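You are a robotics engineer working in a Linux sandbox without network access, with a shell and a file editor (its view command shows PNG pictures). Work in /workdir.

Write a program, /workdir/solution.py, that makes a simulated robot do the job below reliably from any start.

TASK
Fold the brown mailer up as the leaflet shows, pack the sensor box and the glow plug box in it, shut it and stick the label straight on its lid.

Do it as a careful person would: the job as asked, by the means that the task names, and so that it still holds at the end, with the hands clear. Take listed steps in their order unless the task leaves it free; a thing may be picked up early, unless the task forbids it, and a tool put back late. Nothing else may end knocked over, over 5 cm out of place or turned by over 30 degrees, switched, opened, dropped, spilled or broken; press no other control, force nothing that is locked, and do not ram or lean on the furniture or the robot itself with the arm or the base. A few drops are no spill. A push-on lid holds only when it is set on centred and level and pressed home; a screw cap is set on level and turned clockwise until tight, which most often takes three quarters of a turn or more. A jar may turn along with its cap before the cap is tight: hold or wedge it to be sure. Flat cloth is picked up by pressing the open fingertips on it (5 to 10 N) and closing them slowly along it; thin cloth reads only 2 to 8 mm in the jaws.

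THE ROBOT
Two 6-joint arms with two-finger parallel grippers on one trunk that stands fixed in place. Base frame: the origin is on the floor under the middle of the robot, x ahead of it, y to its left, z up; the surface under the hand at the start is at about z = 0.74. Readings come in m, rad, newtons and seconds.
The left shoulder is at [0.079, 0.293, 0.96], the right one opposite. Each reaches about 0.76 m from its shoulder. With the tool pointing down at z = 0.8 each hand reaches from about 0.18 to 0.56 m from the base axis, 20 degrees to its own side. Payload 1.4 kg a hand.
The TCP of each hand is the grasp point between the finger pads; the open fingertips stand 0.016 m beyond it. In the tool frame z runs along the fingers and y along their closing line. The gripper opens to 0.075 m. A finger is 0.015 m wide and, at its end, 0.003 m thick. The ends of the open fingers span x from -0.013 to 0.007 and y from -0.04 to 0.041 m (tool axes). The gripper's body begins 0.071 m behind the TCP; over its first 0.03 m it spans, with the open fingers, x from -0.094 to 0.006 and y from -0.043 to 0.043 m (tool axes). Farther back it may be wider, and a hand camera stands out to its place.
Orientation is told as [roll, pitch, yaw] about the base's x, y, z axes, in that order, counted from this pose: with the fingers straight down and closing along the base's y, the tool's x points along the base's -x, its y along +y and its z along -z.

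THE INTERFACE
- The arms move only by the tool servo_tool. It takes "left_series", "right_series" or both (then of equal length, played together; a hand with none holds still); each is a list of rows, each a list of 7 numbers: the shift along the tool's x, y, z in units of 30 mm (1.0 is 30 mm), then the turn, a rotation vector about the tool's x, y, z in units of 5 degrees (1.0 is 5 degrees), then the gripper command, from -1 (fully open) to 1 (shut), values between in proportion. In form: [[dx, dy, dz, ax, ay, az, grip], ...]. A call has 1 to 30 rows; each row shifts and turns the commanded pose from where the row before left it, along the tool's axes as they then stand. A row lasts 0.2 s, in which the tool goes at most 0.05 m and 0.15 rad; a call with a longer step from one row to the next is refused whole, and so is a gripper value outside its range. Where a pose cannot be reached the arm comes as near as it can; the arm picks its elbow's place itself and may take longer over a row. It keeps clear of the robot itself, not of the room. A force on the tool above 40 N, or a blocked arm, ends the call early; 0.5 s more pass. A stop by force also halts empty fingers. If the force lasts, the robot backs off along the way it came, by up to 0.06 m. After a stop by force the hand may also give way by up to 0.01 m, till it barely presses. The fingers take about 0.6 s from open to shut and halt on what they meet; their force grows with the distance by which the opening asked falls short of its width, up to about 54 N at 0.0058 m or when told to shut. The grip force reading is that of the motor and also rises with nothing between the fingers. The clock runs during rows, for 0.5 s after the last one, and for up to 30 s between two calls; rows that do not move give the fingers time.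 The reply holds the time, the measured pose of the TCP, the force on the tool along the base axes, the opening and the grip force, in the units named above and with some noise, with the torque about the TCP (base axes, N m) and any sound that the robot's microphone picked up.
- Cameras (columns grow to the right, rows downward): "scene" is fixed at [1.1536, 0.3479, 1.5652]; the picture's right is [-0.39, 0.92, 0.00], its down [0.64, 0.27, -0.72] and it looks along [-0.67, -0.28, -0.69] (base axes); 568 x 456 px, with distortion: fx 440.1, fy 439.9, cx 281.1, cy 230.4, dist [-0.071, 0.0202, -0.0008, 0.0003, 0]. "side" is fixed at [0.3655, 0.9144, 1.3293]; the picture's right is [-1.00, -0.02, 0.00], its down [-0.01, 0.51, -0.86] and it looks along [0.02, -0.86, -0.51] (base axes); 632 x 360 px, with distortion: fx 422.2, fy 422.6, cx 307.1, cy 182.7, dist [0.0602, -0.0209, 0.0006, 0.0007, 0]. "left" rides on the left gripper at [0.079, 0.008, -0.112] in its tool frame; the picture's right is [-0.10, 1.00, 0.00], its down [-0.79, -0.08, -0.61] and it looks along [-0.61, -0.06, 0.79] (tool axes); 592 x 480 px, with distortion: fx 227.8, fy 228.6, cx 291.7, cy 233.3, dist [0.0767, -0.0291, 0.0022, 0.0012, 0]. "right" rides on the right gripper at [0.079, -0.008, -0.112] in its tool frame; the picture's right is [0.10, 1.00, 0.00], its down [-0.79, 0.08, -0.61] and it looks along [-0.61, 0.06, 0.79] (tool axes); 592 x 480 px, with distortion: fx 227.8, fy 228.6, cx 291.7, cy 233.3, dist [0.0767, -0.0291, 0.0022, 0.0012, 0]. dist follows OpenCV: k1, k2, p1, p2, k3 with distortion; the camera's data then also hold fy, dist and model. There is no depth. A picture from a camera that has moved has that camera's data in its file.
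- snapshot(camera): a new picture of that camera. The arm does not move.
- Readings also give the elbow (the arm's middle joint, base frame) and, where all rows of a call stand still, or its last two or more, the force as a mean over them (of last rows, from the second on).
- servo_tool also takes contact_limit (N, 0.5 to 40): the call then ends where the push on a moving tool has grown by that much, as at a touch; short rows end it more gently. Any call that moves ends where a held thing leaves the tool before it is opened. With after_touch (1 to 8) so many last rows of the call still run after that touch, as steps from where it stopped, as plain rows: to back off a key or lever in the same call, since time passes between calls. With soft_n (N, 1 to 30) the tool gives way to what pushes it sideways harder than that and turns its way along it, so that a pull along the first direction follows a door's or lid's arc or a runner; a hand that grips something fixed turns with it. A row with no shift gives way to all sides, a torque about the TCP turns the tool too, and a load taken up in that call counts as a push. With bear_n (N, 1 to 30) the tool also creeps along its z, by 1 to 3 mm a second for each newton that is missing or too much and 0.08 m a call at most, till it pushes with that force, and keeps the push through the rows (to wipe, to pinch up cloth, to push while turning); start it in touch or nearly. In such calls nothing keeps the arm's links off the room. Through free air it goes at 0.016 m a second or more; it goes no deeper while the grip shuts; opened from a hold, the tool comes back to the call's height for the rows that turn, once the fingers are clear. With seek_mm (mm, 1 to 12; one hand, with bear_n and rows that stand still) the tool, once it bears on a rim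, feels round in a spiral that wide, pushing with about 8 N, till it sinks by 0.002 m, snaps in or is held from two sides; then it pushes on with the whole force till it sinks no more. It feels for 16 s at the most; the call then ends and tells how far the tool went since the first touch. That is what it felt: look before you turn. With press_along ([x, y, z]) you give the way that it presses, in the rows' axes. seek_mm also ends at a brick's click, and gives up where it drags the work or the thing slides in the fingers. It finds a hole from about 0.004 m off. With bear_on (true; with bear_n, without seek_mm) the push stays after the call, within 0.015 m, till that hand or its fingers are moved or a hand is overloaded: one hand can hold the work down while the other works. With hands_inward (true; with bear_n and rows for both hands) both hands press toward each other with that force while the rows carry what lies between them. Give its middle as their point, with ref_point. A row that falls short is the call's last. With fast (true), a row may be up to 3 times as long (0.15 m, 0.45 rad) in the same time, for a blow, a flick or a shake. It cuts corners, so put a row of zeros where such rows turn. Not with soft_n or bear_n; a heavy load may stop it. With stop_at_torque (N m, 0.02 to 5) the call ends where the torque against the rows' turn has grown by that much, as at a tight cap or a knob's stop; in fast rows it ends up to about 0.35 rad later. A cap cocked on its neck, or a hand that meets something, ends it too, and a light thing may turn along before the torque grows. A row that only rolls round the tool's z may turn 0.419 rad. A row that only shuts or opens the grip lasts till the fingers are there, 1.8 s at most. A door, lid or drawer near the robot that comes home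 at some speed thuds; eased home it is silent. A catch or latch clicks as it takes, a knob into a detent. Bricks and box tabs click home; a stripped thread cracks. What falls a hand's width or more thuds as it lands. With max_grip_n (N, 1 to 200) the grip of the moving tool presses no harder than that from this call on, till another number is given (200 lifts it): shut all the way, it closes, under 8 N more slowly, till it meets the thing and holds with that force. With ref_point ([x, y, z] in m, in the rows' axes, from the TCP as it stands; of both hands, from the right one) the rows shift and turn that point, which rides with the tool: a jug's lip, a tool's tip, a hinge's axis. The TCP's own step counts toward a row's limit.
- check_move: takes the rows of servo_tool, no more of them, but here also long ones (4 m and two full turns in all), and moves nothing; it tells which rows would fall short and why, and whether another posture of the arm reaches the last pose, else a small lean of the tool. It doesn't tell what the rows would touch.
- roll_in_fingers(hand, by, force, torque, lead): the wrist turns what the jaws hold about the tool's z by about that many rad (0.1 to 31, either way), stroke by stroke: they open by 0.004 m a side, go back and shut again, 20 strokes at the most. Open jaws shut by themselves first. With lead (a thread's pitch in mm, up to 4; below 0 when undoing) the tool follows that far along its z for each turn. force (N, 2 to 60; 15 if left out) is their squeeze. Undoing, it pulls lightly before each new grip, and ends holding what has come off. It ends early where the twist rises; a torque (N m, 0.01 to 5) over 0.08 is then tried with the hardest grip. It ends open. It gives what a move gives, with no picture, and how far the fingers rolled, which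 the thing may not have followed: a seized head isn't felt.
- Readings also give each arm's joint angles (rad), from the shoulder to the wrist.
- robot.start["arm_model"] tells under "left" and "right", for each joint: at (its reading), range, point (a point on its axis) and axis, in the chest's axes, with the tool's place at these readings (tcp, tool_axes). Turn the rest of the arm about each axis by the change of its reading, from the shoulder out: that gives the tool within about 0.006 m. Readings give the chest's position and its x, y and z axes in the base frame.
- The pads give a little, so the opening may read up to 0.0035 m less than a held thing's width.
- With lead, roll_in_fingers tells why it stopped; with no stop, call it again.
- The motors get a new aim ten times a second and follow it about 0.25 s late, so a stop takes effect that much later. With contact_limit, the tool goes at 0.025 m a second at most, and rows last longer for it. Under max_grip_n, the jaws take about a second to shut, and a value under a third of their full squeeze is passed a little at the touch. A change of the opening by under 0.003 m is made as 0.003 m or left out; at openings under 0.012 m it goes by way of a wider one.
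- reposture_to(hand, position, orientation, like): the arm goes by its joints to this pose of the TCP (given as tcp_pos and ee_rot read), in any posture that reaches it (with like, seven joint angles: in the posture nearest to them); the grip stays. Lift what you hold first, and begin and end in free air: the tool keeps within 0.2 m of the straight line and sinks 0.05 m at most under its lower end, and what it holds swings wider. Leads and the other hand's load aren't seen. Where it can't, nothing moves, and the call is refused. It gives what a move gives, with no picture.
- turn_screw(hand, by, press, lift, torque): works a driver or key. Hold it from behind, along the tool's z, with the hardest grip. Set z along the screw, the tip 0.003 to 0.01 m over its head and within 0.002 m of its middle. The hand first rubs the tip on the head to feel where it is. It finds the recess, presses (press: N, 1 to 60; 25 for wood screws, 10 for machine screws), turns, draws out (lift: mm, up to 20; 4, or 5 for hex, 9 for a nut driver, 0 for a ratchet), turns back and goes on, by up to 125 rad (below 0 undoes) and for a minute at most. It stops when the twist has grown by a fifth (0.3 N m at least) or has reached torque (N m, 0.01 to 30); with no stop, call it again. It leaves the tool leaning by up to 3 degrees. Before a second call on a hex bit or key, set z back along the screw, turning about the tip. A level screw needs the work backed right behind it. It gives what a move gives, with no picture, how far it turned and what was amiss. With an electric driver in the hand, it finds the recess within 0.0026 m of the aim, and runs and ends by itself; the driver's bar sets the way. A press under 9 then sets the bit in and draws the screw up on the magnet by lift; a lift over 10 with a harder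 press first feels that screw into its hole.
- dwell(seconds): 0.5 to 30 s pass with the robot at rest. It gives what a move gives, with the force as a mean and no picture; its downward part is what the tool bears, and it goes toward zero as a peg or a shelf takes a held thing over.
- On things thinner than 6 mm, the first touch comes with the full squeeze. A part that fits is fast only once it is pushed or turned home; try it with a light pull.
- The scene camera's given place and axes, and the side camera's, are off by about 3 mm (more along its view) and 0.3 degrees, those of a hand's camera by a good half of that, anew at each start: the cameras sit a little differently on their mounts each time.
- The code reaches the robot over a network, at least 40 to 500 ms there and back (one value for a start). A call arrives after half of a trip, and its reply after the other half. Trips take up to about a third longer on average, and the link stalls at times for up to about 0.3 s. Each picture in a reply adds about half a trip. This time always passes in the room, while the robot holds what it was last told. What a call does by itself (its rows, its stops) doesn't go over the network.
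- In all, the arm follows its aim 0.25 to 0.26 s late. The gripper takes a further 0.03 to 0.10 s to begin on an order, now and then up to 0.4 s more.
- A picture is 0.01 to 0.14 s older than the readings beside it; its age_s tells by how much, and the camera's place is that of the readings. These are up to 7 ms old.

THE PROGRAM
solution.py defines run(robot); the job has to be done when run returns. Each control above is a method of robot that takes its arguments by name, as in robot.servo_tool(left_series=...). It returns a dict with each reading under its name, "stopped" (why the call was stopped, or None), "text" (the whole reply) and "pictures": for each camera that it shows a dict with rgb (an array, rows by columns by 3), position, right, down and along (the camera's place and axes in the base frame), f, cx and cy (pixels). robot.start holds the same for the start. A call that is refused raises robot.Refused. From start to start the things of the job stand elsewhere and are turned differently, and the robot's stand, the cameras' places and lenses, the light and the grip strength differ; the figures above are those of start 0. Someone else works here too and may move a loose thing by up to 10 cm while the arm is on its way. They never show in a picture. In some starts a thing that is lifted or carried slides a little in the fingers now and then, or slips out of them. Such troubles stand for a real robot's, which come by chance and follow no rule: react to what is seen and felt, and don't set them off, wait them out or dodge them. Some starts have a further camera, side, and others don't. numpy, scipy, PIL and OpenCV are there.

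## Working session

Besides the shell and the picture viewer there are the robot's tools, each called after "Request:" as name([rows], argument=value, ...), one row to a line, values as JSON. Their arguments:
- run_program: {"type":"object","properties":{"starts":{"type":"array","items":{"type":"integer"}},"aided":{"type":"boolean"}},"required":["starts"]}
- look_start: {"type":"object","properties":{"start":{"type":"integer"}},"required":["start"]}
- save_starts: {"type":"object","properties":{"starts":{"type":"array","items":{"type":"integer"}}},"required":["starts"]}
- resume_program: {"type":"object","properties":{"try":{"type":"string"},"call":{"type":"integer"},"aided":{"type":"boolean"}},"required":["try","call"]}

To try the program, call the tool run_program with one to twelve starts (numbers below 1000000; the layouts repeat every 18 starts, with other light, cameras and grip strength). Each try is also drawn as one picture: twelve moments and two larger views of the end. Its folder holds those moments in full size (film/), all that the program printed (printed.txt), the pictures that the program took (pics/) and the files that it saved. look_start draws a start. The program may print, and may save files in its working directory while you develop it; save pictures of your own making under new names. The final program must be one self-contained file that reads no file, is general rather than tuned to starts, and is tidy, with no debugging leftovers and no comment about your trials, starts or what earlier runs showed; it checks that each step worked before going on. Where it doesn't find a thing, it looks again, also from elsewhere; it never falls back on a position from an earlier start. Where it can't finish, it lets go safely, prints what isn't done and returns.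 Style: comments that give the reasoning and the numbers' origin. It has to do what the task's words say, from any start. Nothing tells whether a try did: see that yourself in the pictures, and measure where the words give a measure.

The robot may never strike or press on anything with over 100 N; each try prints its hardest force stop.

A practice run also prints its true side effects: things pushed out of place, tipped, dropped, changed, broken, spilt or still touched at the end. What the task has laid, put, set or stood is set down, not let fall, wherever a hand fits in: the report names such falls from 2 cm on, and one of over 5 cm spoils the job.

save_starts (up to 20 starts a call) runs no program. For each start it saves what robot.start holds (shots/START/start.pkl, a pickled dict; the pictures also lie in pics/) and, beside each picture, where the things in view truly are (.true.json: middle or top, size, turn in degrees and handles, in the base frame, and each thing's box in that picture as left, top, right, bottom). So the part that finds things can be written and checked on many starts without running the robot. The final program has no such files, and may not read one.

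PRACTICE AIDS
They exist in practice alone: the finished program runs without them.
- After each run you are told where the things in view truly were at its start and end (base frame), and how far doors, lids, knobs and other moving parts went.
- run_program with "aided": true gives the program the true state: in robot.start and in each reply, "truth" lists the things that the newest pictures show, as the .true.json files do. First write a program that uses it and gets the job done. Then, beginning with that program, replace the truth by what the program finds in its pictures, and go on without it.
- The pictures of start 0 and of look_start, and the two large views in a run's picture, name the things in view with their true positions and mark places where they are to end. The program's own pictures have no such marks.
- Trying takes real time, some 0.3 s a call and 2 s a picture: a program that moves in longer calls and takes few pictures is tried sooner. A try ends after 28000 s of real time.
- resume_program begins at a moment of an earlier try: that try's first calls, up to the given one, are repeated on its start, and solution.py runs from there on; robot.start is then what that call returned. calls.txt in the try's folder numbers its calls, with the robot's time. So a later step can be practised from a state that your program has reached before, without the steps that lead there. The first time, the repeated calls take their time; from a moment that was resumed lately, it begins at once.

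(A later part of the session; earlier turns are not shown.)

```bash
cd /workdir && cat src/10_base.py src/20_kin.py src/25_shape.py src/30_mailer.py
```

```text
import cv2
import numpy as np
from scipy.ndimage import map_coordinates
from scipy.spatial.transform import Rotation

HANDS = ("left", "right")
OTHER = {"left": "right", "right": "left"}
TABLE = 0.740                      # height of the table top, from the robot's description
X, Y, Z = np.eye(3)
DOWN = np.diag([-1.0, 1.0, -1.0])  # tool axes at roll = pitch = yaw = 0
rad, deg = np.radians, np.degrees


class Failed(Exception):
    """A step could not be done; the text says which."""


class Blocked(Failed):
    """No free way was found for an arm."""


# ------------------------------------------------------------------ geometry

def unit(v):
    v = np.asarray(v, float)
    return v / np.maximum(np.linalg.norm(v, axis=-1, keepdims=True), 1e-12)


def turn(w):
    """Rotation matrix of a rotation vector."""
    return cv2.Rodrigues(np.asarray(w, float))[0]


def turn_of(R):
    """Rotation vector of a rotation matrix."""
    return Rotation.from_matrix(R).as_rotvec()


def pose(p=(0, 0, 0), R=None):
    T = np.eye(4)
    T[:3, 3] = p
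    if R is not None:
        T[:3, :3] = R
    return T


def about(point, w):
    """The rigid motion that turns by the rotation vector w about a point."""
    R = turn(w)
    return pose(point - R @ point, R)


def inverse(T):
    return pose(-T[:3, :3].T @ T[:3, 3], T[:3, :3].T)


def apply(T, P):
    return np.asarray(P, float) @ T[:3, :3].T + T[:3, 3]


def shifted(T, d):
    return pose(T[:3, 3] + d, T[:3, :3])


def between(A, B, t):
    """The pose a share t of the way from A to B."""
    R = A[:3, :3] @ turn(t * turn_of(A[:3, :3].T @ B[:3, :3]))
    return pose(A[:3, 3] + t * (B[:3, 3] - A[:3, 3]), R)


def gap(A, B):
    """Distance and angle between two poses."""
    return np.linalg.norm(A[:3, 3] - B[:3, 3]), np.linalg.norm(turn_of(A[:3, :3].T @ B[:3, :3]))


def heading(a):
    return np.array([np.cos(a), np.sin(a), 0.0])


def wrap(a, period=2 * np.pi):
    return (a + period / 2) % period - period / 2


def mm(*v):
    return np.array(v, float) / 1000


# ------------------------------------------------------------------ kinematics

JOINTS = [0, 1, 3, 4, 5, 6]        # the third of the seven listed joints is fixed
TIP = pose([0, 0, 0.016])          # fingertips in the tool frame; all hand poses below are of this point
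LINK_KG = np.array([0, 1.2, 0.8, 0.4, 0.35, 0.8])   # rough masses, only to give the sag its shape

# What separates an arm's readings from where it truly is, with the spread expected of each term:
# joint zero errors, tilt and shift of the arm's foot, sag of joints 2 to 5 per N m of gravity
# load, and the seat of the hand camera (turn, shift).
ARM_SPREAD = np.r_[[0.012, 0.025, 0.03, 0.045, 0.03, 0.03], [0.02, 0.02, 0.001], [0.005] * 3,
                   [0.001, 0.003, 0.015, 0.015], [0.004] * 3, [0.0018] * 3]
NO_ERROR = np.zeros(len(ARM_SPREAD))


class Chain:
    """One arm as a chain of six turning joints, from robot.start["arm_model"].

    Joint angles and poses may come in stacks, so that many can be judged at once.
    """

    def __init__(self, model, chest):
        self.at = np.array(model["at"])[JOINTS]
        self.range = np.array(model["range"])[JOINTS]
        self.point = np.array(model["point"])[JOINTS] + chest
        self.axis = unit(np.array(model["axis"])[JOINTS])
        self.skew = np.cross(np.eye(3), self.axis[:, None])
        axes = Rotation.from_matrix(np.array(model["tool_axes"]).T).as_matrix()
        self.tool = pose(np.array(model["tcp"]) + chest, axes) @ TIP
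        self.rest_load = self.load(self.at)
        # With the upper arm upright and all else level and ahead, the links' lengths can be read off.
        T, points, _ = self.links(rad([0, 0, 90, 0, 90, 0]))
        self.mirror = np.array([1, np.sign(self.axis[0, 2]), 1])
        self.shoulder, self.upper, self.fore = points[1] - points[0], points[2] - points[1], points[3] - points[2]
        self.wrist = points[4, 0] - points[3, 0]
        self.hub = apply(inverse(T), points[3] + self.wrist * X)     # where the last two axes cross

    def links(self, q):
        """Fingertip pose, and a point and the direction of each joint's axis."""
        a = (q - self.at)[..., None, None]
        steps = np.zeros(q.shape + (4, 4))
        steps[..., :3, :3] = np.eye(3) + np.sin(a) * self.skew + (1 - np.cos(a)) * (self.skew @ self.skew)
        steps[..., :3, 3] = self.point - (steps[..., :3, :3] @ self.point[..., None])[..., 0]
        steps[..., 3, 3] = 1
        for i in range(1, 6):
            steps[..., i, :, :] = steps[..., i - 1, :, :] @ steps[..., i, :, :]
        R = steps[..., :3, :3]
        points = (R @ self.point[..., None])[..., 0] + steps[..., :3, 3]
        return steps[..., 5, :, :] @ self.tool, points, (R @ self.axis[..., None])[..., 0]

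    def load(self, q):
        """Gravity's torque on each joint."""
        T, points, axes = self.links(q)
        centres = np.vstack([points[1:], apply(T, [-0.044, 0, -0.135])])
        moment = np.cumsum((LINK_KG[:, None] * centres)[::-1], 0)[::-1]
        lever = moment - np.cumsum(LINK_KG[::-1])[::-1, None] * points
        return 9.8 * (axes[:, 1] * lever[:, 0] - axes[:, 0] * lever[:, 1])

    def offsets(self, q, error):
        sag = np.r_[0, error[12:16], 0] * (self.load(q) - self.rest_load)
        return error[:6] + sag

    def foot(self, error):
        return shifted(about(self.point[0], error[6:9]), error[9:12])

    def tip(self, q, error=None):
        """Fingertip pose at joint readings q: as read, or the true one if the errors are given."""
        if error is None:
            return self.links(q)[0]
        return self.foot(error) @ self.links(q + self.offsets(q, error))[0]

    def jacobian(self, q):
        T, points, axes = self.links(q)
        return np.vstack([np.cross(axes, T[:3, 3] - points).T, axes.T])

    def angles(self, T):
        """The joint angles of a faultless arm for a fingertip pose; NaN beyond its length."""
        hub = (T[..., :3, :3] @ self.hub + T[..., :3, 3] - self.point[0]) * self.mirror
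        x, z = T[..., :3, 0] * self.mirror, T[..., :3, 2] * self.mirror
        out = unit(hub * [1, 1, 0])
        pitch = wrap(np.arctan2(-z[..., 2], (z * out).sum(-1)) - np.pi / 2) + np.pi / 2
        r = (hub * out).sum(-1) - self.shoulder[0] - self.wrist * np.cos(pitch)
        h = hub[..., 2] - self.shoulder[2] + self.wrist * np.sin(pitch)
        a, b, c = np.linalg.norm(self.upper), np.linalg.norm(self.fore), np.hypot(r, h)
        cosine = (a * a + c * c - b * b) / (2 * a * c)
        lift = np.arctan2(r, h) - np.arccos(np.where(np.abs(cosine) < 0.995, cosine, np.nan))
        fore = np.arctan2(a * np.cos(lift) - h, r - a * np.sin(lift)) + np.arctan2(self.fore[2], self.fore[0])
        x0 = -out * np.sin(pitch)[..., None] - Z * np.cos(pitch)[..., None]
        return np.stack([np.arctan2(hub[..., 1], hub[..., 0]), lift, fore - lift + np.pi / 2, pitch - fore,
                         np.arccos((z * np.cross(Z, out)).sum(-1)),
                         np.arctan2((np.cross(x0, x) * z).sum(-1), (x0 * x).sum(-1))], -1)

    def solve(self, T, error):
        """The joint readings at which the fingertips truly have this pose."""
        q = self.angles(inverse(self.foot(error)) @ T)
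        return q - self.offsets(q - error[:6], error)

    def margin(self, q):
        """Radians left to the nearest joint end; negative for what cannot be reached."""
        return np.nan_to_num(np.minimum(q - self.range[:, 0], self.range[:, 1] - q).min(-1), nan=-1.0)


# ------------------------------------------------------------------ the robot's shape

def _hand_balls():
    """Balls (x, y, z, radius in mm, from the fingertips) that fill a hand with its fingers shut.

    The outline was measured in pictures that one hand took of the other.
    """
    balls = [(2, 0, -5, 5), (-1, 0, -17, 9), (-1, 0, -33, 12), (-20, 0, -33, 10), (-38, 0, -50, 11)]
    balls += [(x, y, -55, 13) for x in (-1, -20) for y in (-7, 7)]                       # fingers
    balls += [(x, y, -83, 17) for x in (-80, -55, -28, -3) for y in (-31, -10, 10, 31)]  # slide plate
    balls += [(x, y, -66, 10) for x in (-86, -65) for y in (-14, 14)] + [(-82, 0, -110, 17)]
    balls += [(-44, 0, z, 31) for z in (-120, -145, -170)]                               # wrist
    balls += [(x, 0, -137, 7) for x in (0, 20, 40, 60)] + [(86, 0, -136, 19)]            # camera on its stalk
    return np.array(balls, float) / 1000


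HAND_BALLS = _hand_balls()
FINGER_BALLS = 9


def block(frame, low, high):
    """An obstacle: a box between two corners in a frame."""
    return inverse(frame), np.array(low, float), np.array(high, float)


BEAM = block(np.eye(4), [-0.08, -0.435, 0.807], [0.163, 0.435, 0.857])     # the trunk's cross beam


def arm_balls(chain, q, width):
    """Centres and radii of balls that fill an arm from the elbow on, at true joint angles q."""
    T, points, axes = chain.links(q)
    fingers, spread = HAND_BALLS[:FINGER_BALLS], np.array([0, width / 2, 0, 0])
    hand = np.vstack([fingers + spread, fingers - spread, HAND_BALLS[FINGER_BALLS:]])
    hub = T[..., :3, :3] @ chain.hub + T[..., :3, 3]
    elbow, wrist, out = points[..., 2, :], points[..., 3, :], unit(points[..., 4, :] - hub)
    arm = [elbow + t * (wrist - elbow) for t in np.linspace(0, 1, 9)]
    arm += [hub + out * d for d in (0, 0.03, 0.055)] + [(hub + wrist) / 2]
    centres = hand[:, :3] @ np.swapaxes(T[..., :3, :3], -1, -2) + T[..., None, :3, 3]
    return np.concatenate([centres, np.stack(arm, -2)], -2), np.r_[hand[:, 3], [0.034] * len(arm)]


def apart(a, b):
    """The gap between two sets of balls."""
    distance = np.linalg.norm(a[0][..., :, None, :] - b[0][..., None, :, :], axis=-1)
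    return (distance - a[1][:, None] - b[1]).min((-1, -2))


def clearance(balls, blocks):
    """The gap between a set of balls and the nearest of some obstacles."""
    least = np.ones(balls[0].shape[:-2])
    for back, low, high in blocks:
        centres = apply(back, balls[0])
        outside = np.maximum(low - centres, centres - high)
        distance = np.linalg.norm(np.maximum(outside, 0), axis=-1) + np.minimum(outside.max(-1), 0)
        least = np.minimum(least, (distance - balls[1]).min(-1))
    return least


# ------------------------------------------------------------------ the mailer's shape
# Measured on rectified pictures of the flat blank, in mm. The mailer's frame has its origin under
# the middle of the floor panel, x along the front wall to the right and y toward the lid.

CARD = 0.0028                      # thickness
SIDE_X, TOP_X, INNER_X, END_X = 93.4, 160.2, 167.1, 231.5   # creases and end of a side wall
EAR_X, EAR_END, WING_X = 90.0, 139.5, 82.0
WALL_Y, LID_Y, TUCK_Y, TUCK_END, FRONT_END = 54.0, 121.0, 225.2, 286.0, 120.3


def _panels():
    """name: (parent, point on the crease, crease axis, outline)."""
    def whole(half):
        return half + [(-x, y) for x, y in half[::-1]]

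    corner = [(57 + 20 * np.cos(a), 265.8 + 20 * np.sin(a)) for a in rad([0, 22, 45, 68, 90])]
    ear = [(EAR_X, 58), (EAR_END, 59), (EAR_END, 102), (116, 117), (EAR_X, 118)]
    panels = {
        "floor": (None, (0, 0), X, whole([(SIDE_X, -WALL_Y), (SIDE_X, WALL_Y)])),
        "front": ("floor", (0, -WALL_Y), -X,
                  whole([(0.1, -109.5), (8, -112.5), (11, -FRONT_END), (EAR_X, -FRONT_END), (EAR_X, -WALL_Y)])),
        "back": ("floor", (0, WALL_Y), X, whole([(EAR_X, WALL_Y), (EAR_X, LID_Y)])),
        "lid": ("back", (0, LID_Y), X, whole([(WING_X, LID_Y), (WING_X, TUCK_Y)])),
        "tuck": ("lid", (0, TUCK_Y), X, whole([(77, TUCK_Y)] + corner)),
    }
    sided = {
        "front ear": ("front", EAR_X, [(x, -y) for x, y in ear]),
        "back ear": ("back", EAR_X, ear),
        "wing": ("lid", WING_X, [(WING_X, 123.5), (95, 125.5), (105, 131), (120, 143.6), (EAR_END, 167.5),
                                 (EAR_END, 198), (WING_X, 219.3)]),
        "outer": ("floor", SIDE_X, [(SIDE_X, -55.2), (TOP_X, -55.2), (TOP_X, 55.2), (SIDE_X, 55.2)]),
        "top": ("outer", TOP_X, [(TOP_X, -51.5), (INNER_X, -51.3), (INNER_X, 51.3), (TOP_X, 51.5)]),
        "inner": ("top", INNER_X, [(INNER_X, -51.3), (END_X, -48), (END_X, 48), (INNER_X, 51.3)]),
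    }
    for side, s in (("left", -1), ("right", 1)):
        for name, (parent, x, outline) in sided.items():
            parent = parent if parent in panels else f"{side} {parent}"
            panels[f"{side} {name}"] = (parent, (s * x, 0), -s * Y, [(s * a, b) for a, b in outline])
    return {name: (parent, mm(*point, CARD * 500), axis, np.array(outline) / 1000)
            for name, (parent, point, axis, outline) in panels.items()}


PANELS = _panels()
NAMES = list(PANELS)
CREASES = NAMES[1:]
SIDE = {"left": -1, "right": 1}    # sign of x in the mailer's frame


def _rim(step=0.006):
    """Points along every panel's outline: panel number, place and outward normal, all unfolded."""
    owner, place, normal = [], [], []
    for k, name in enumerate(NAMES):
        outline = PANELS[name][3]
        way = np.sign(cv2.contourArea(outline.astype(np.float32), oriented=True))
        for a, b in zip(outline, np.roll(outline, -1, 0)):
            n = int(round(np.linalg.norm(b - a) / step))
            for t in (np.arange(n) + 0.5) / max(n, 1):
                owner.append(k)
                place.append([*(a + t * (b - a)), CARD / 2])
                normal.append(way * unit([b[1] - a[1], a[0] - b[0], 0]))
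    return np.array(owner), np.array(place), np.array(normal)


RIM_OWNER, RIM_PLACE, RIM_NORMAL = _rim()


def panel_poses(state):
    """Where each panel's unfolded coordinates lie. state: x, y, yaw, then the creases' angles."""
    poses = {"floor": pose([state[0], state[1], TABLE], turn(Z * state[2]))}
    for name, angle in zip(CREASES, state[3:]):
        parent, point, axis, _ = PANELS[name]
        poses[name] = poses[parent] @ about(point, axis * angle)
    return poses


def panel_blocks(state, names=NAMES):
    poses = panel_poses(state)
    return [block(poses[name], [*PANELS[name][3].min(0), 0], [*PANELS[name][3].max(0), CARD]) for name in names]


def fine_outline(name, step=0.02):
    """A panel's outline with enough points to bend with a lens's distortion."""
    outline = PANELS[name][3]
    return np.vstack([np.linspace(a, b, int(np.linalg.norm(b - a) / step) + 1, endpoint=False)
                      for a, b in zip(outline, np.roll(outline, -1, 0))])


OUTLINES = {name: fine_outline(name) for name in NAMES}
```

```bash
cd /workdir && cat src/50_rig.py src/60_job.py
```

```text
# ------------------------------------------------------------------ moving the arms

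FULL_OPENING = 0.075
ROWS_PER_CALL, ROW_TIME = 30, 0.2
# Ways round things, shortest first: how far the hand rises, draws back toward its shoulder and steps aside.
DETOURS = sorted(((rise, back, aside) for rise in (0, 0.04, 0.1, 0.18, 0.25) for back in (0, 0.05, 0.11)
                  for aside in (0, 0.06, 0.14)), key=lambda way: np.dot(way, [1, 1.2, 1.4]))
# Friction keeps each joint this far behind its aim (rad), so the aim is led by as much.
LAG = np.array([0.003, 0.012, 0.010, 0.006, 0.006, 0.006])
# N m per rad between a joint and its aim, from pressing on the table and reading the force.
STIFFNESS = np.array([80.0, 80.0, 80.0, 10.0, 10.0, 10.0])
# Rad per N m between a motor and its link: pressed on the table, the tips read 3 to 8 mm too low.
FLEX = np.array([0.0005, 0.0007, 0.0005, 0.008, 0.010, 0.010])


def tool(point, to_camera, lean=0.0, toward=None):
    """A fingertip pose. Upright, the fingers point down and the camera stands out along to_camera;
    from there the wrist is leant by `lean` degrees toward the level direction `toward`."""
    x = unit([to_camera[0], to_camera[1], 0])
    R = np.array([x, np.cross(-Z, x), -Z]).T
    if lean:
        R = turn(rad(lean) * np.cross(Z, unit(x if toward is None else toward))) @ R
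    return pose(point, R)


class Aim:
    """A waypoint: the fingertips' pose, the opening (None keeps it), and the force and torque
    that they are to put on the work there."""

    def __init__(self, at, width=None, force=(0, 0, 0), torque=(0, 0, 0)):
        self.at, self.width, self.push = at, width, np.r_[force, torque].astype(float)

    def within(self, frame):
        R = frame[:3, :3]
        return Aim(frame @ self.at, self.width, R @ self.push[:3], R @ self.push[3:])

    def moved(self, d):
        return Aim(shifted(self.at, d), self.width)

    def pushing(self, force):
        return Aim(self.at, self.width, force)


class Arm:
    """What is known of one arm's command; the rows of servo_tool are steps from the last one."""

    def __init__(self, chain, joints):
        self.chain, self.width = chain, FULL_OPENING
        self.restart(joints)

    def restart(self, joints):
        self.q = joints.copy()              # where the joints are meant to be
        self.push = np.zeros(6)
        self.lead = np.zeros(6)             # against friction
        self.late = False
        self.aim = self.chain.tip(joints)   # the pose that the robot has been given

    @property
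    def knot(self):
        return np.r_[self.q, self.push, self.width]

    def wound(self, knot):
        """The joint aims that make the soft joints deliver a knot's force."""
        return knot[:6] + self.chain.jacobian(knot[:6]).T @ knot[6:12] * (1 / STIFFNESS + FLEX)

    def bend(self):
        """How much farther the motors have turned than the links, under the present force."""
        return self.chain.jacobian(self.q).T @ self.push * FLEX

    def row(self, knot):
        """The row that leads to a knot of a path: six joint positions, force, torque and opening."""
        self.lead = np.clip(self.lead + 2 * (knot[:6] - self.q), -LAG, LAG)
        self.q, self.push, self.width = knot[:6], knot[6:12], knot[12]
        aim = self.chain.tip(np.clip(self.wound(knot) + self.lead, *(self.chain.range + [0.004, -0.004]).T))
        # A row may not be longer than 0.05 m and 0.15 rad; what is left over goes into the next.
        length = max(np.divide(gap(self.aim @ inverse(TIP), aim @ inverse(TIP)), [0.045, 0.14]))
        self.late = length > 1
        aim = between(self.aim, aim, 1 / length) if self.late else aim
        step = TIP @ inverse(self.aim) @ aim @ inverse(TIP)
        self.aim = aim
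        grip = np.clip(1 - 2 * self.width / FULL_OPENING, -1, 1)
        return [*(step[:3, 3] / 0.03).tolist(), *(deg(turn_of(step[:3, :3])) / 5).tolist(), float(grip)]


class Rig:
    """The robot, moved in true base-frame poses of the fingertips."""

    def __init__(self, robot):
        self.robot, self.reading = robot, robot.start
        chest = np.array(self.reading["chest position"])
        self.chains = {hand: Chain(self.reading["arm_model"][hand], chest) for hand in HANDS}
        self.arms = {hand: Arm(self.chains[hand], self.joints(hand)) for hand in HANDS}
        self.tracker = Tracker(self.chains)
        self.fixed_cameras = [c for c in ("scene", "side") if c in robot.start["pictures"]]

    def joints(self, hand):
        return np.array(self.reading[hand + "_joint angles"])[JOINTS]

    def width(self, hand):
        return self.reading[hand + "_gripper_width"]

    def force(self, hand):
        return np.array(self.reading[hand + "_contact_force"])

    def tip(self, hand):
        """Where the fingertips are."""
        return self.chains[hand].tip(self.joints(hand) - self.arms[hand].bend(), self.tracker[hand])

    def goal(self, hand):
        """Where they were last sent."""
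        return self.chains[hand].tip(self.arms[hand].q, self.tracker[hand])

    def behind(self, hand):
        return (self.goal(hand) - self.tip(hand))[:3, 3]

    def view(self, camera, picture=None):
        picture = picture or self.robot.snapshot(camera=camera)["pictures"][camera]
        view = View(camera, picture, {hand: self.joints(hand) for hand in HANDS})
        self.tracker.place(view)
        return view

    def plan(self, hand, aims, speed):
        """Knots, a row apart, along straight lines through the aims."""
        arm, error = self.arms[hand], self.tracker[hand]
        knot, last, path = arm.knot, self.goal(hand), []
        for aim in aims:
            start, end = knot[6:], np.r_[aim.push, knot[12] if aim.width is None else aim.width]
            change = end - start
            distance, angle = gap(last, aim.at)
            distance = max(distance, np.linalg.norm(change[:3]) / 700)   # the arm gives about 700 N/m
            angle += 0.02 * np.linalg.norm(change[:3])                   # and the wrist up to 0.02 rad/N
            rows = max(distance / (speed * ROW_TIME), angle / min(0.11, speed * ROW_TIME * 8), abs(change[6]) / 0.025)
            rows = max(1, int(np.ceil(rows - 1e-6)))
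            for i in range(1, rows + 1):
                q = arm.chain.solve(between(last, aim.at, i / rows), error)
                if arm.chain.margin(q) < 0:
                    raise Failed(f"the {hand} hand cannot reach where it has to go")
                knot = np.r_[q, start + change * i / rows]
                path.append(knot)
            last = aim.at
        return path

    def balls(self, hand, q=None, width=None):
        """Balls that fill an arm where it is meant to be, or at other joint readings."""
        arm, error = self.arms[hand], self.tracker[hand]
        q = (arm.q if q is None else q) + arm.chain.offsets(arm.q, error)
        centres, radii = arm_balls(arm.chain, q, arm.width if width is None else width)
        return apply(arm.chain.foot(error), centres), radii

    def check_room(self, paths):
        balls = {hand: self.balls(hand, paths[hand][:, :6], paths[hand][:, 12].max()) if hand in paths
                 else self.balls(hand) for hand in HANDS}
        if apart(*balls.values()).min() < 0.006 or min(clearance(balls[h], [BEAM]).min() for h in paths) < 0.002:
            raise Failed("the arm would touch the robot")

    def play(self, paths, **options):
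        """Runs joint paths of one or both arms together; the shorter one is stretched."""
        count = max(len(path) for path in paths.values())
        for hand, path in paths.items():
            knots = np.vstack([self.arms[hand].knot, path])
            at = np.linspace(0, len(path), count + 1)[1:]
            paths[hand] = np.array([np.interp(at, np.arange(len(knots)), column) for column in knots.T]).T
        self.check_room(paths)
        rows = {hand: [self.arms[hand].row(knot) for knot in path] for hand, path in paths.items()}
        while any(self.arms[hand].late for hand in paths):
            count += 1
            for hand, path in paths.items():
                rows[hand].append(self.arms[hand].row(path[-1]))
        for first in range(0, count, ROWS_PER_CALL):
            series = {hand + "_series": rows[hand][first:first + ROWS_PER_CALL] for hand in paths}
            self.reading = self.robot.servo_tool(**series, **options)
            short = [hand for hand in paths if any(key.startswith(hand + " hand out of reach") for key in self.reading)]
            if self.reading["stopped"] or short:
                # The robot has dropped the old command and goes on from where the arm stands.
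                for hand in paths:
                    self.arms[hand].restart(self.joints(hand))
                return False
        return True

    def move(self, hand, aims, speed=0.15, **options):
        return self.move_both({hand: aims}, speed, **options)

    def move_both(self, ways, speed=0.15, **options):
        return self.play({hand: self.plan(hand, aims, speed) for hand, aims in ways.items()}, **options)

    def grip(self, hand, width, **options):
        self.play({hand: [np.r_[self.arms[hand].knot[:12], width]]}, **options)

    def correction(self, hand, axes):
        """The change of force, along the given axes, that would bring the fingertips to their goal."""
        J = self.chains[hand].jacobian(self.arms[hand].q)[:3]
        give = axes @ (J * (1 / STIFFNESS + FLEX)) @ J.T @ axes.T
        return np.linalg.solve(give, axes @ self.behind(hand)) @ axes

    def drive(self, hand, aims, step=0.014, axes=(X, Y, Z), limit=16.0, tolerance=0.003, tries=3, **options):
        """Follows a path against a load; tells whether the hand got to its end. The arm gives
        3 to 7 mm a newton, so after each short step the force is raised by what it fell behind."""
        arm, axes = self.arms[hand], np.array(axes)
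        stops, last, width = [], self.goal(hand), arm.width
        for aim in aims:
            n = max(1, int(np.ceil(np.dot(gap(last, aim.at), [1, 0.05]) / step - 0.3)))
            new = width if aim.width is None else aim.width
            stops += [Aim(between(last, aim.at, t), width + t * (new - width)) for t in np.arange(1, n + 1) / n]
            last, width = aim.at, new
        for i, stop in enumerate(stops + (stops[-1:] or [Aim(last)]) * tries):
            if i >= len(stops) and np.linalg.norm(axes @ self.behind(hand)) < tolerance:
                return True
            force = arm.push[:3] + 0.9 * self.correction(hand, axes)
            if not self.move(hand, [stop.pushing(force * min(1, limit / (np.linalg.norm(force) + 1e-9)))], 0.1, **options):
                return False
        return np.linalg.norm(axes @ self.behind(hand)) < 2 * tolerance

    def travel(self, hand, aim, obstacles, room=0.015):
        """Goes through free air, joint by joint, by the first of some detours that keeps clear."""
        arm, chain, error = self.arms[hand], self.chains[hand], self.tracker[hand]
        width = arm.width if aim.width is None else aim.width
        ends = self.goal(hand), aim.at
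        last = chain.solve(aim.at, error)
        if chain.margin(last) < 0:
            raise Failed(f"the {hand} hand cannot reach where it has to go")
        other, best = self.balls(OTHER[hand]), (-room, None)
        for rise, back, aside in DETOURS:
            level = max(T[2, 3] for T in ends) + rise
            stops = [chain.solve(shifted(T, Z * (level - T[2, 3]) - SIDE[hand] * aside * Y
                                         + back * unit((chain.point[0] - T[:3, 3]) * [1, 1, 0])), error)
                     for T in ends if rise or back or aside]
            stops = [arm.q] + [np.clip(q, *(chain.range + [0.05, -0.05]).T) for q in stops if not np.isnan(q).any()] + [last]
            q = np.vstack([np.linspace(a, b, self._rows(chain, a, b) + 1)[1:] for a, b in zip(stops, stops[1:])])
            balls = self.balls(hand, np.vstack([arm.q, q]), max(width, arm.width))
            to_robot = np.minimum(clearance(balls, [BEAM]), apart(balls, other) - 0.012)
            if to_robot[1:].min() < 0.003:
                continue
            # Near its ends a way may be as tight as the ends themselves are.
            gaps = np.minimum(clearance(balls, obstacles), to_robot)
            slack = 0.002 * np.arange(len(gaps)) - 0.004
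            allowed = np.minimum(room, np.minimum(gaps[0] + slack, gaps[-1] + slack[::-1]))
            best = max(best, ((gaps - allowed).min(), q), key=lambda pair: pair[0])
            if best[0] >= 0:
                break
        q = best[1]
        if q is None:
            raise Blocked(f"the {hand} hand finds no free way")
        return self.play({hand: np.c_[q, np.zeros((len(q), 6)), np.linspace(arm.width, width, len(q) + 1)[1:]]})

    @staticmethod
    def _rows(chain, a, b):
        """Rows for a move between two joint positions, at 0.2 m and 0.6 rad a second at most."""
        poses = chain.tip(np.linspace(a, b, 7))
        return 1 + int(6 * max(max(np.divide(gap(A, B), [0.04, 0.12])) for A, B in zip(poses, poses[1:])))


# ------------------------------------------------------------------ folding
# All paths are written in mm for the mailer's right side and mirrored for its left.

TABLE_TOP = block(np.eye(4), [-1, -1, 0], [2, 1, TABLE])
HOLD_N, DRAG_N = 25.0, 12.0


def at(side, point, camera, lean=0, toward=0, width=0.0):
    """An aim in the mailer's frame; camera and toward are headings in degrees from its x."""
    flip = np.array([SIDE[side], 1, 1])
    return Aim(tool(flip * point / 1000, flip * heading(rad(camera)), lean, flip * heading(rad(toward))), width / 1000)


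def on_panel(name, point, **angles):
    """Where a point of the flat blank (mm) lies in the mailer's frame, with creases at these angles."""
    point = np.array(point, float)
    while name != "floor":
        parent, hinge, axis, _ = PANELS[name]
        point = apply(about(hinge * 1000, axis * rad(angles.get(name.split()[-1], 0))), point)
        name = parent
    return point


def backed(aim, distance):
    """The aim drawn back along the fingers."""
    return aim.moved(-distance * aim.at[:3, 2])


# Where a flat flap is taken by its edge: middle of its crease, way out, length, camera's heading.
EDGES = {"front": ((40, -WALL_Y), -Y, FRONT_END - WALL_Y, 0),
         "tuck": ((35, TUCK_Y), Y, TUCK_END - TUCK_Y, 0),
         "inner": ((INNER_X, 0), X, END_X - INNER_X, -90)}


def stroke_aim(side, flap, tilt, width=75.0):
    """Open jaws astride a flat flap, tilted about the fingertip that stands behind its crease."""
    crease, out, length, camera = EDGES[flap]
    pivot = np.r_[crease, CARD * 1000] - out * 0.65 * (75 - length)
    flip = np.array([SIDE[side], 1, 1])
    upright = at(side, pivot + out * width / 2, camera).at
    return Aim(about(flip * pivot / 1000, rad(tilt) * np.cross(flip * out, Z)) @ upright, width / 1000), flip * pivot / 1000


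def front_aim(side, angle, r, off=2.5):
    return at(side, on_panel("front", (30, -WALL_Y - r, -off), front=angle), 185, np.interp(angle, [20, 120], [48, 66]), -82)


def back_aim(side, angle, lid, x, y, off=3, camera=-44, lean=49, toward=48):
    return at(side, on_panel("tuck", (x, y, -off), back=angle, lid=lid, tuck=8 * (y > TUCK_Y)), camera, lean, toward)


class Job(Rig):
    def __init__(self, robot):
        super().__init__(robot)
        self.things = {}

    def trace(self, *a, **k):
        pass

    def placed(self, aims):
        return [aim.within(self.tracker.frame) for aim in aims]

    def obstacles(self):
        return panel_blocks(self.tracker["mailer"]) + list(self.things.values()) + [TABLE_TOP]

    def go(self, hand, aim):
        self.reach(hand, aim.within(self.tracker.frame))

    def reach(self, hand, aim):
        """Travels to an aim in the base frame; an idle other hand makes way if it has to."""
        try:
            self.travel(hand, aim, self.obstacles())
        except Blocked:
            if self.arms[OTHER[hand]].push.any():
                raise
            self.park(OTHER[hand])
            self.travel(hand, aim, self.obstacles())

    def park(self, hand):
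        self.travel(hand, Aim(tool([0.30, -0.33 * SIDE[hand], 0.95], -X)), self.obstacles())

    def arrive(self, hand, aim):
        """Moves there and takes out what friction leaves; returns the force that this takes."""
        self.move(hand, self.placed([aim]))
        self.drive(hand, [], limit=4, tolerance=0.0015, tries=2)
        return self.arms[hand].push[:3]

    def hold(self, hand, aim, force=HOLD_N, rise=0.06):
        """Pins the mailer down with the fingertips."""
        self.go(hand, aim.moved(rise * Z))
        trim = self.arrive(hand, aim.moved(0.008 * Z)) * [1, 1, 0]
        down, = self.placed([aim])
        self.move(hand, [down.pushing(trim - 3 * Z), down.pushing(-force * Z)], 0.06)

    def let_go(self, hand, rise=0.075):
        here = Aim(self.goal(hand))
        self.move(hand, [here.pushing(self.arms[hand].push[2] * Z), here, here.moved(rise * Z)], 0.12)

    def ease(self, hand, aims, slack):
        """Goes back with a springy flap: the force is gone by the aim numbered slack."""
        force = self.arms[hand].push[:3]
        self.move(hand, [aim.pushing(force * max(0, 1 - (i + 1) / slack)) for i, aim in enumerate(aims)], 0.12)

    def drag(self, place):
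        """Slides the mailer to x, y, yaw under a fingertip of each hand."""
        state = self.tracker["mailer"].copy()
        change = np.r_[place[:2] - state[:2], wrap(place[2] - state[2])]
        frames = np.array([pose([*p[:2], TABLE], turn(Z * p[2])) for p in state[:3] + np.linspace(0, 1, 7)[:, None] * change])
        poses = panel_poses(state)
        flat = [name for name in NAMES if poses[name][2, 2] > 0.999]
        standing = panel_blocks(state, [name for name in NAMES if name not in flat])
        spots = [np.r_[np.mean([PANELS[name][3].min(0), PANELS[name][3].max(0)], 0) + [dx, 0], CARD]
                 for name in flat if "top" not in name for dx in ((0,) if " " in name else (-0.055, 0, 0.055))]
        options = {hand: [] for hand in HANDS}
        for hand in HANDS:
            chain = self.chains[hand]
            for spot in spots:
                point = apply(frames[3], spot)
                home = (chain.point[0] - point) * [1, 1, 0]
                for camera, lean, toward in [(camera, *way) for camera in (0, 60, -60)
                                             for way in ((0, home), (25, home), (25, -SIDE[hand] * Y))]:
                    path = frames @ inverse(frames[3]) @ tool(point, turn(Z * rad(camera)) @ home, lean, toward)
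                    q = chain.angles(path)
                    if chain.margin(q).min() > 0.15:
                        balls = arm_balls(chain, q, 0)
                        room = min(clearance(balls, [BEAM, *self.things.values()]).min(), clearance((balls[0][0], balls[1]), standing))
                        options[hand].append((min(chain.margin(q).min() / 0.4, room / 0.025), path, balls))
        best = (0.4, None)
        for left in options["left"]:
            for right in options["right"]:
                score = min(left[0], right[0], gap(left[1][0], right[1][0])[0] / 0.15)
                if score > best[0]:
                    score = min(score, apart(left[2], right[2]).min() / 0.05)
                    best = max(best, (score, (left[1], right[1])), key=lambda option: option[0])
        if best[1] is None:
            raise Failed("the hands cannot slide the mailer where it is needed")
        paths = dict(zip(HANDS, best[1]))
        for hand in HANDS:
            self.reach(hand, Aim(shifted(paths[hand][0], 0.04 * Z), 0))
        self.move_both({hand: [Aim(shifted(path[0], 0.008 * Z)), Aim(path[0], force=-DRAG_N * Z)] for hand, path in paths.items()}, 0.08)
        # The table's friction, about 0.4 of the push, is made up for ahead of time.
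        self.move_both({hand: [Aim(B, force=DRAG_N * (0.4 * unit((B - A)[:3, 3]) - Z)) for A, B in zip(path, path[1:])]
                        for hand, path in paths.items()}, 0.08)
        for _ in range(3):
            if max(np.linalg.norm(self.behind(hand)[:2]) for hand in HANDS) > 0.008:
                self.move_both({hand: [Aim(path[-1], force=self.arms[hand].push[:3] + 0.7 * self.correction(hand, np.array([X, Y])))]
                                for hand, path in paths.items()})
        self.trace("dragged")
        ends = {hand: Aim(pose(self.tip(hand)[:3, 3], self.goal(hand)[:3, :3])) for hand in HANDS}
        self.move_both({hand: [end.pushing(-DRAG_N * Z), end, end.moved(0.05 * Z)] for hand, end in ends.items()}, 0.1)
        self.tracker.expect_place(place, 0.015, rad(6))

    def bring(self, place):
        for _ in range(6):
            now = self.tracker["mailer"][:3]
            change = np.r_[place[:2] - now[:2], wrap(place[2] - now[2])]
            if np.linalg.norm(change[:2]) < 0.012 and abs(change[2]) < rad(4):
                return
            self.drag(now + change / max(1, abs(change[2]) / rad(65)))
            self.look()

    def stroke(self, hand, flap, tilt=40):
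        """Lifts a flat flap's edge off the table."""
        def pressing(angle, width, newtons):
            aim, pivot = stroke_aim(hand, flap, angle, width)
            force = -newtons * (Z + np.array([SIDE[hand], 1, 1]) * EDGES[flap][1] * (0.04 + angle / 400))
            return Aim(aim.at, aim.width, force, np.cross(pivot - aim.at[:3, 3], force))

        flat, _ = stroke_aim(hand, flap, -2)
        self.go(hand, flat.moved(0.04 * Z))
        trim = self.arrive(hand, flat.moved(0.008 * Z)) * [1, 1, 0]
        down, = self.placed([flat])
        self.move(hand, [down.pushing(trim - 3 * Z), down.pushing(-20 * Z)], 0.06)
        self.trace("down", 90)
        self.grip(hand, 0.058, max_grip_n=9)
        width = 1000 * self.width(hand)
        self.trace("gripped")
        aims = [pressing(a, width, 25) for a in np.linspace(-2, tilt, 8)]
        for aim in aims:
            aim.width = None
        self.move(hand, self.placed(aims[1:]), 0.06)
        self.trace("stroked", 90)
        self.move(hand, self.placed([pressing(tilt, 75, 10)]), max_grip_n=200)
        self.move(hand, self.placed([stroke_aim(hand, flap, a)[0].moved(z * Z) for a, z in ((tilt, 0.008), (tilt / 2, 0.04))]), 0.1)
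        self.trace("free", 90)

    def raise_back(self, side):
        self.hold(OTHER[side], at(side, (0, -22, 2.8), -15, 51, -110))
        first = back_aim(side, 0, 0, 80, 290, 3)
        self.go(side, first.moved(0.05 * Z))
        self.arrive(side, first)
        self.trace("at corner", 120)
        for part in ([(0, 0, 65, 274, 3)], [(4, 3, 64, 272), (10, 8, 66, 262)], [(18, 12, 68, 212)], [(30, 14, 68, 210), (45, 17, 68, 203)], [(55, 16, 66, 180, 3, -55, 52, 56), (70, 12, 64, 152, 3, -70, 52, 65)],
                     [(90, 3, 60, 126, 3, -75, 46, 68)], [(115, 0, 50, 112, 3, -70, 38, 70)], [(140, 0, 45, 110, 3, -60, 32, 70)]):
            self.drive(side, self.placed([back_aim(side, *p) for p in part]), tries=0 if part[0][0] < 138 else 3)
            self.trace("back", 120)
        out = [back_aim(side, a, 0, 50, 112, 3, -80, lean, 70) for a, lean in ((115, 38), (90, 46), (70, 52))]
        self.ease(side, self.placed(out + [backed(out[-1], 0.04)]), 3)
        self.let_go(OTHER[side], 0.04)
        self.trace("free", 120)

    def raise_front(self, side):
        self.park(side)
        self.hold(OTHER[side], at(side, (0, 20, 2.8), 180, 10, -175))
        wall = self.tracker.angle("front")
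        first = front_aim(side, 0, 80).moved(0.005 * Z)
        self.go(side, first.moved(0.05 * Z))
        self.arrive(side, first)
        self.trace("at edge", 80)
        for part in ([(wall - 6, 60)], [(25, 56), (45, 52)], [(70, 50), (90, 50)], [(115, 50), (140, 50)]):
            self.drive(side, self.placed([front_aim(side, *p) for p in part]), tries=0 if part[-1][0] < 138 else 3)
            self.trace("front", 80)
        self.ease(side, self.placed([front_aim(side, a, 50) for a in (115, 90, 65)] + [backed(front_aim(side, 65, 50), 0.03)]), 3)
        self.let_go(OTHER[side])
        self.trace("free", 80)
```

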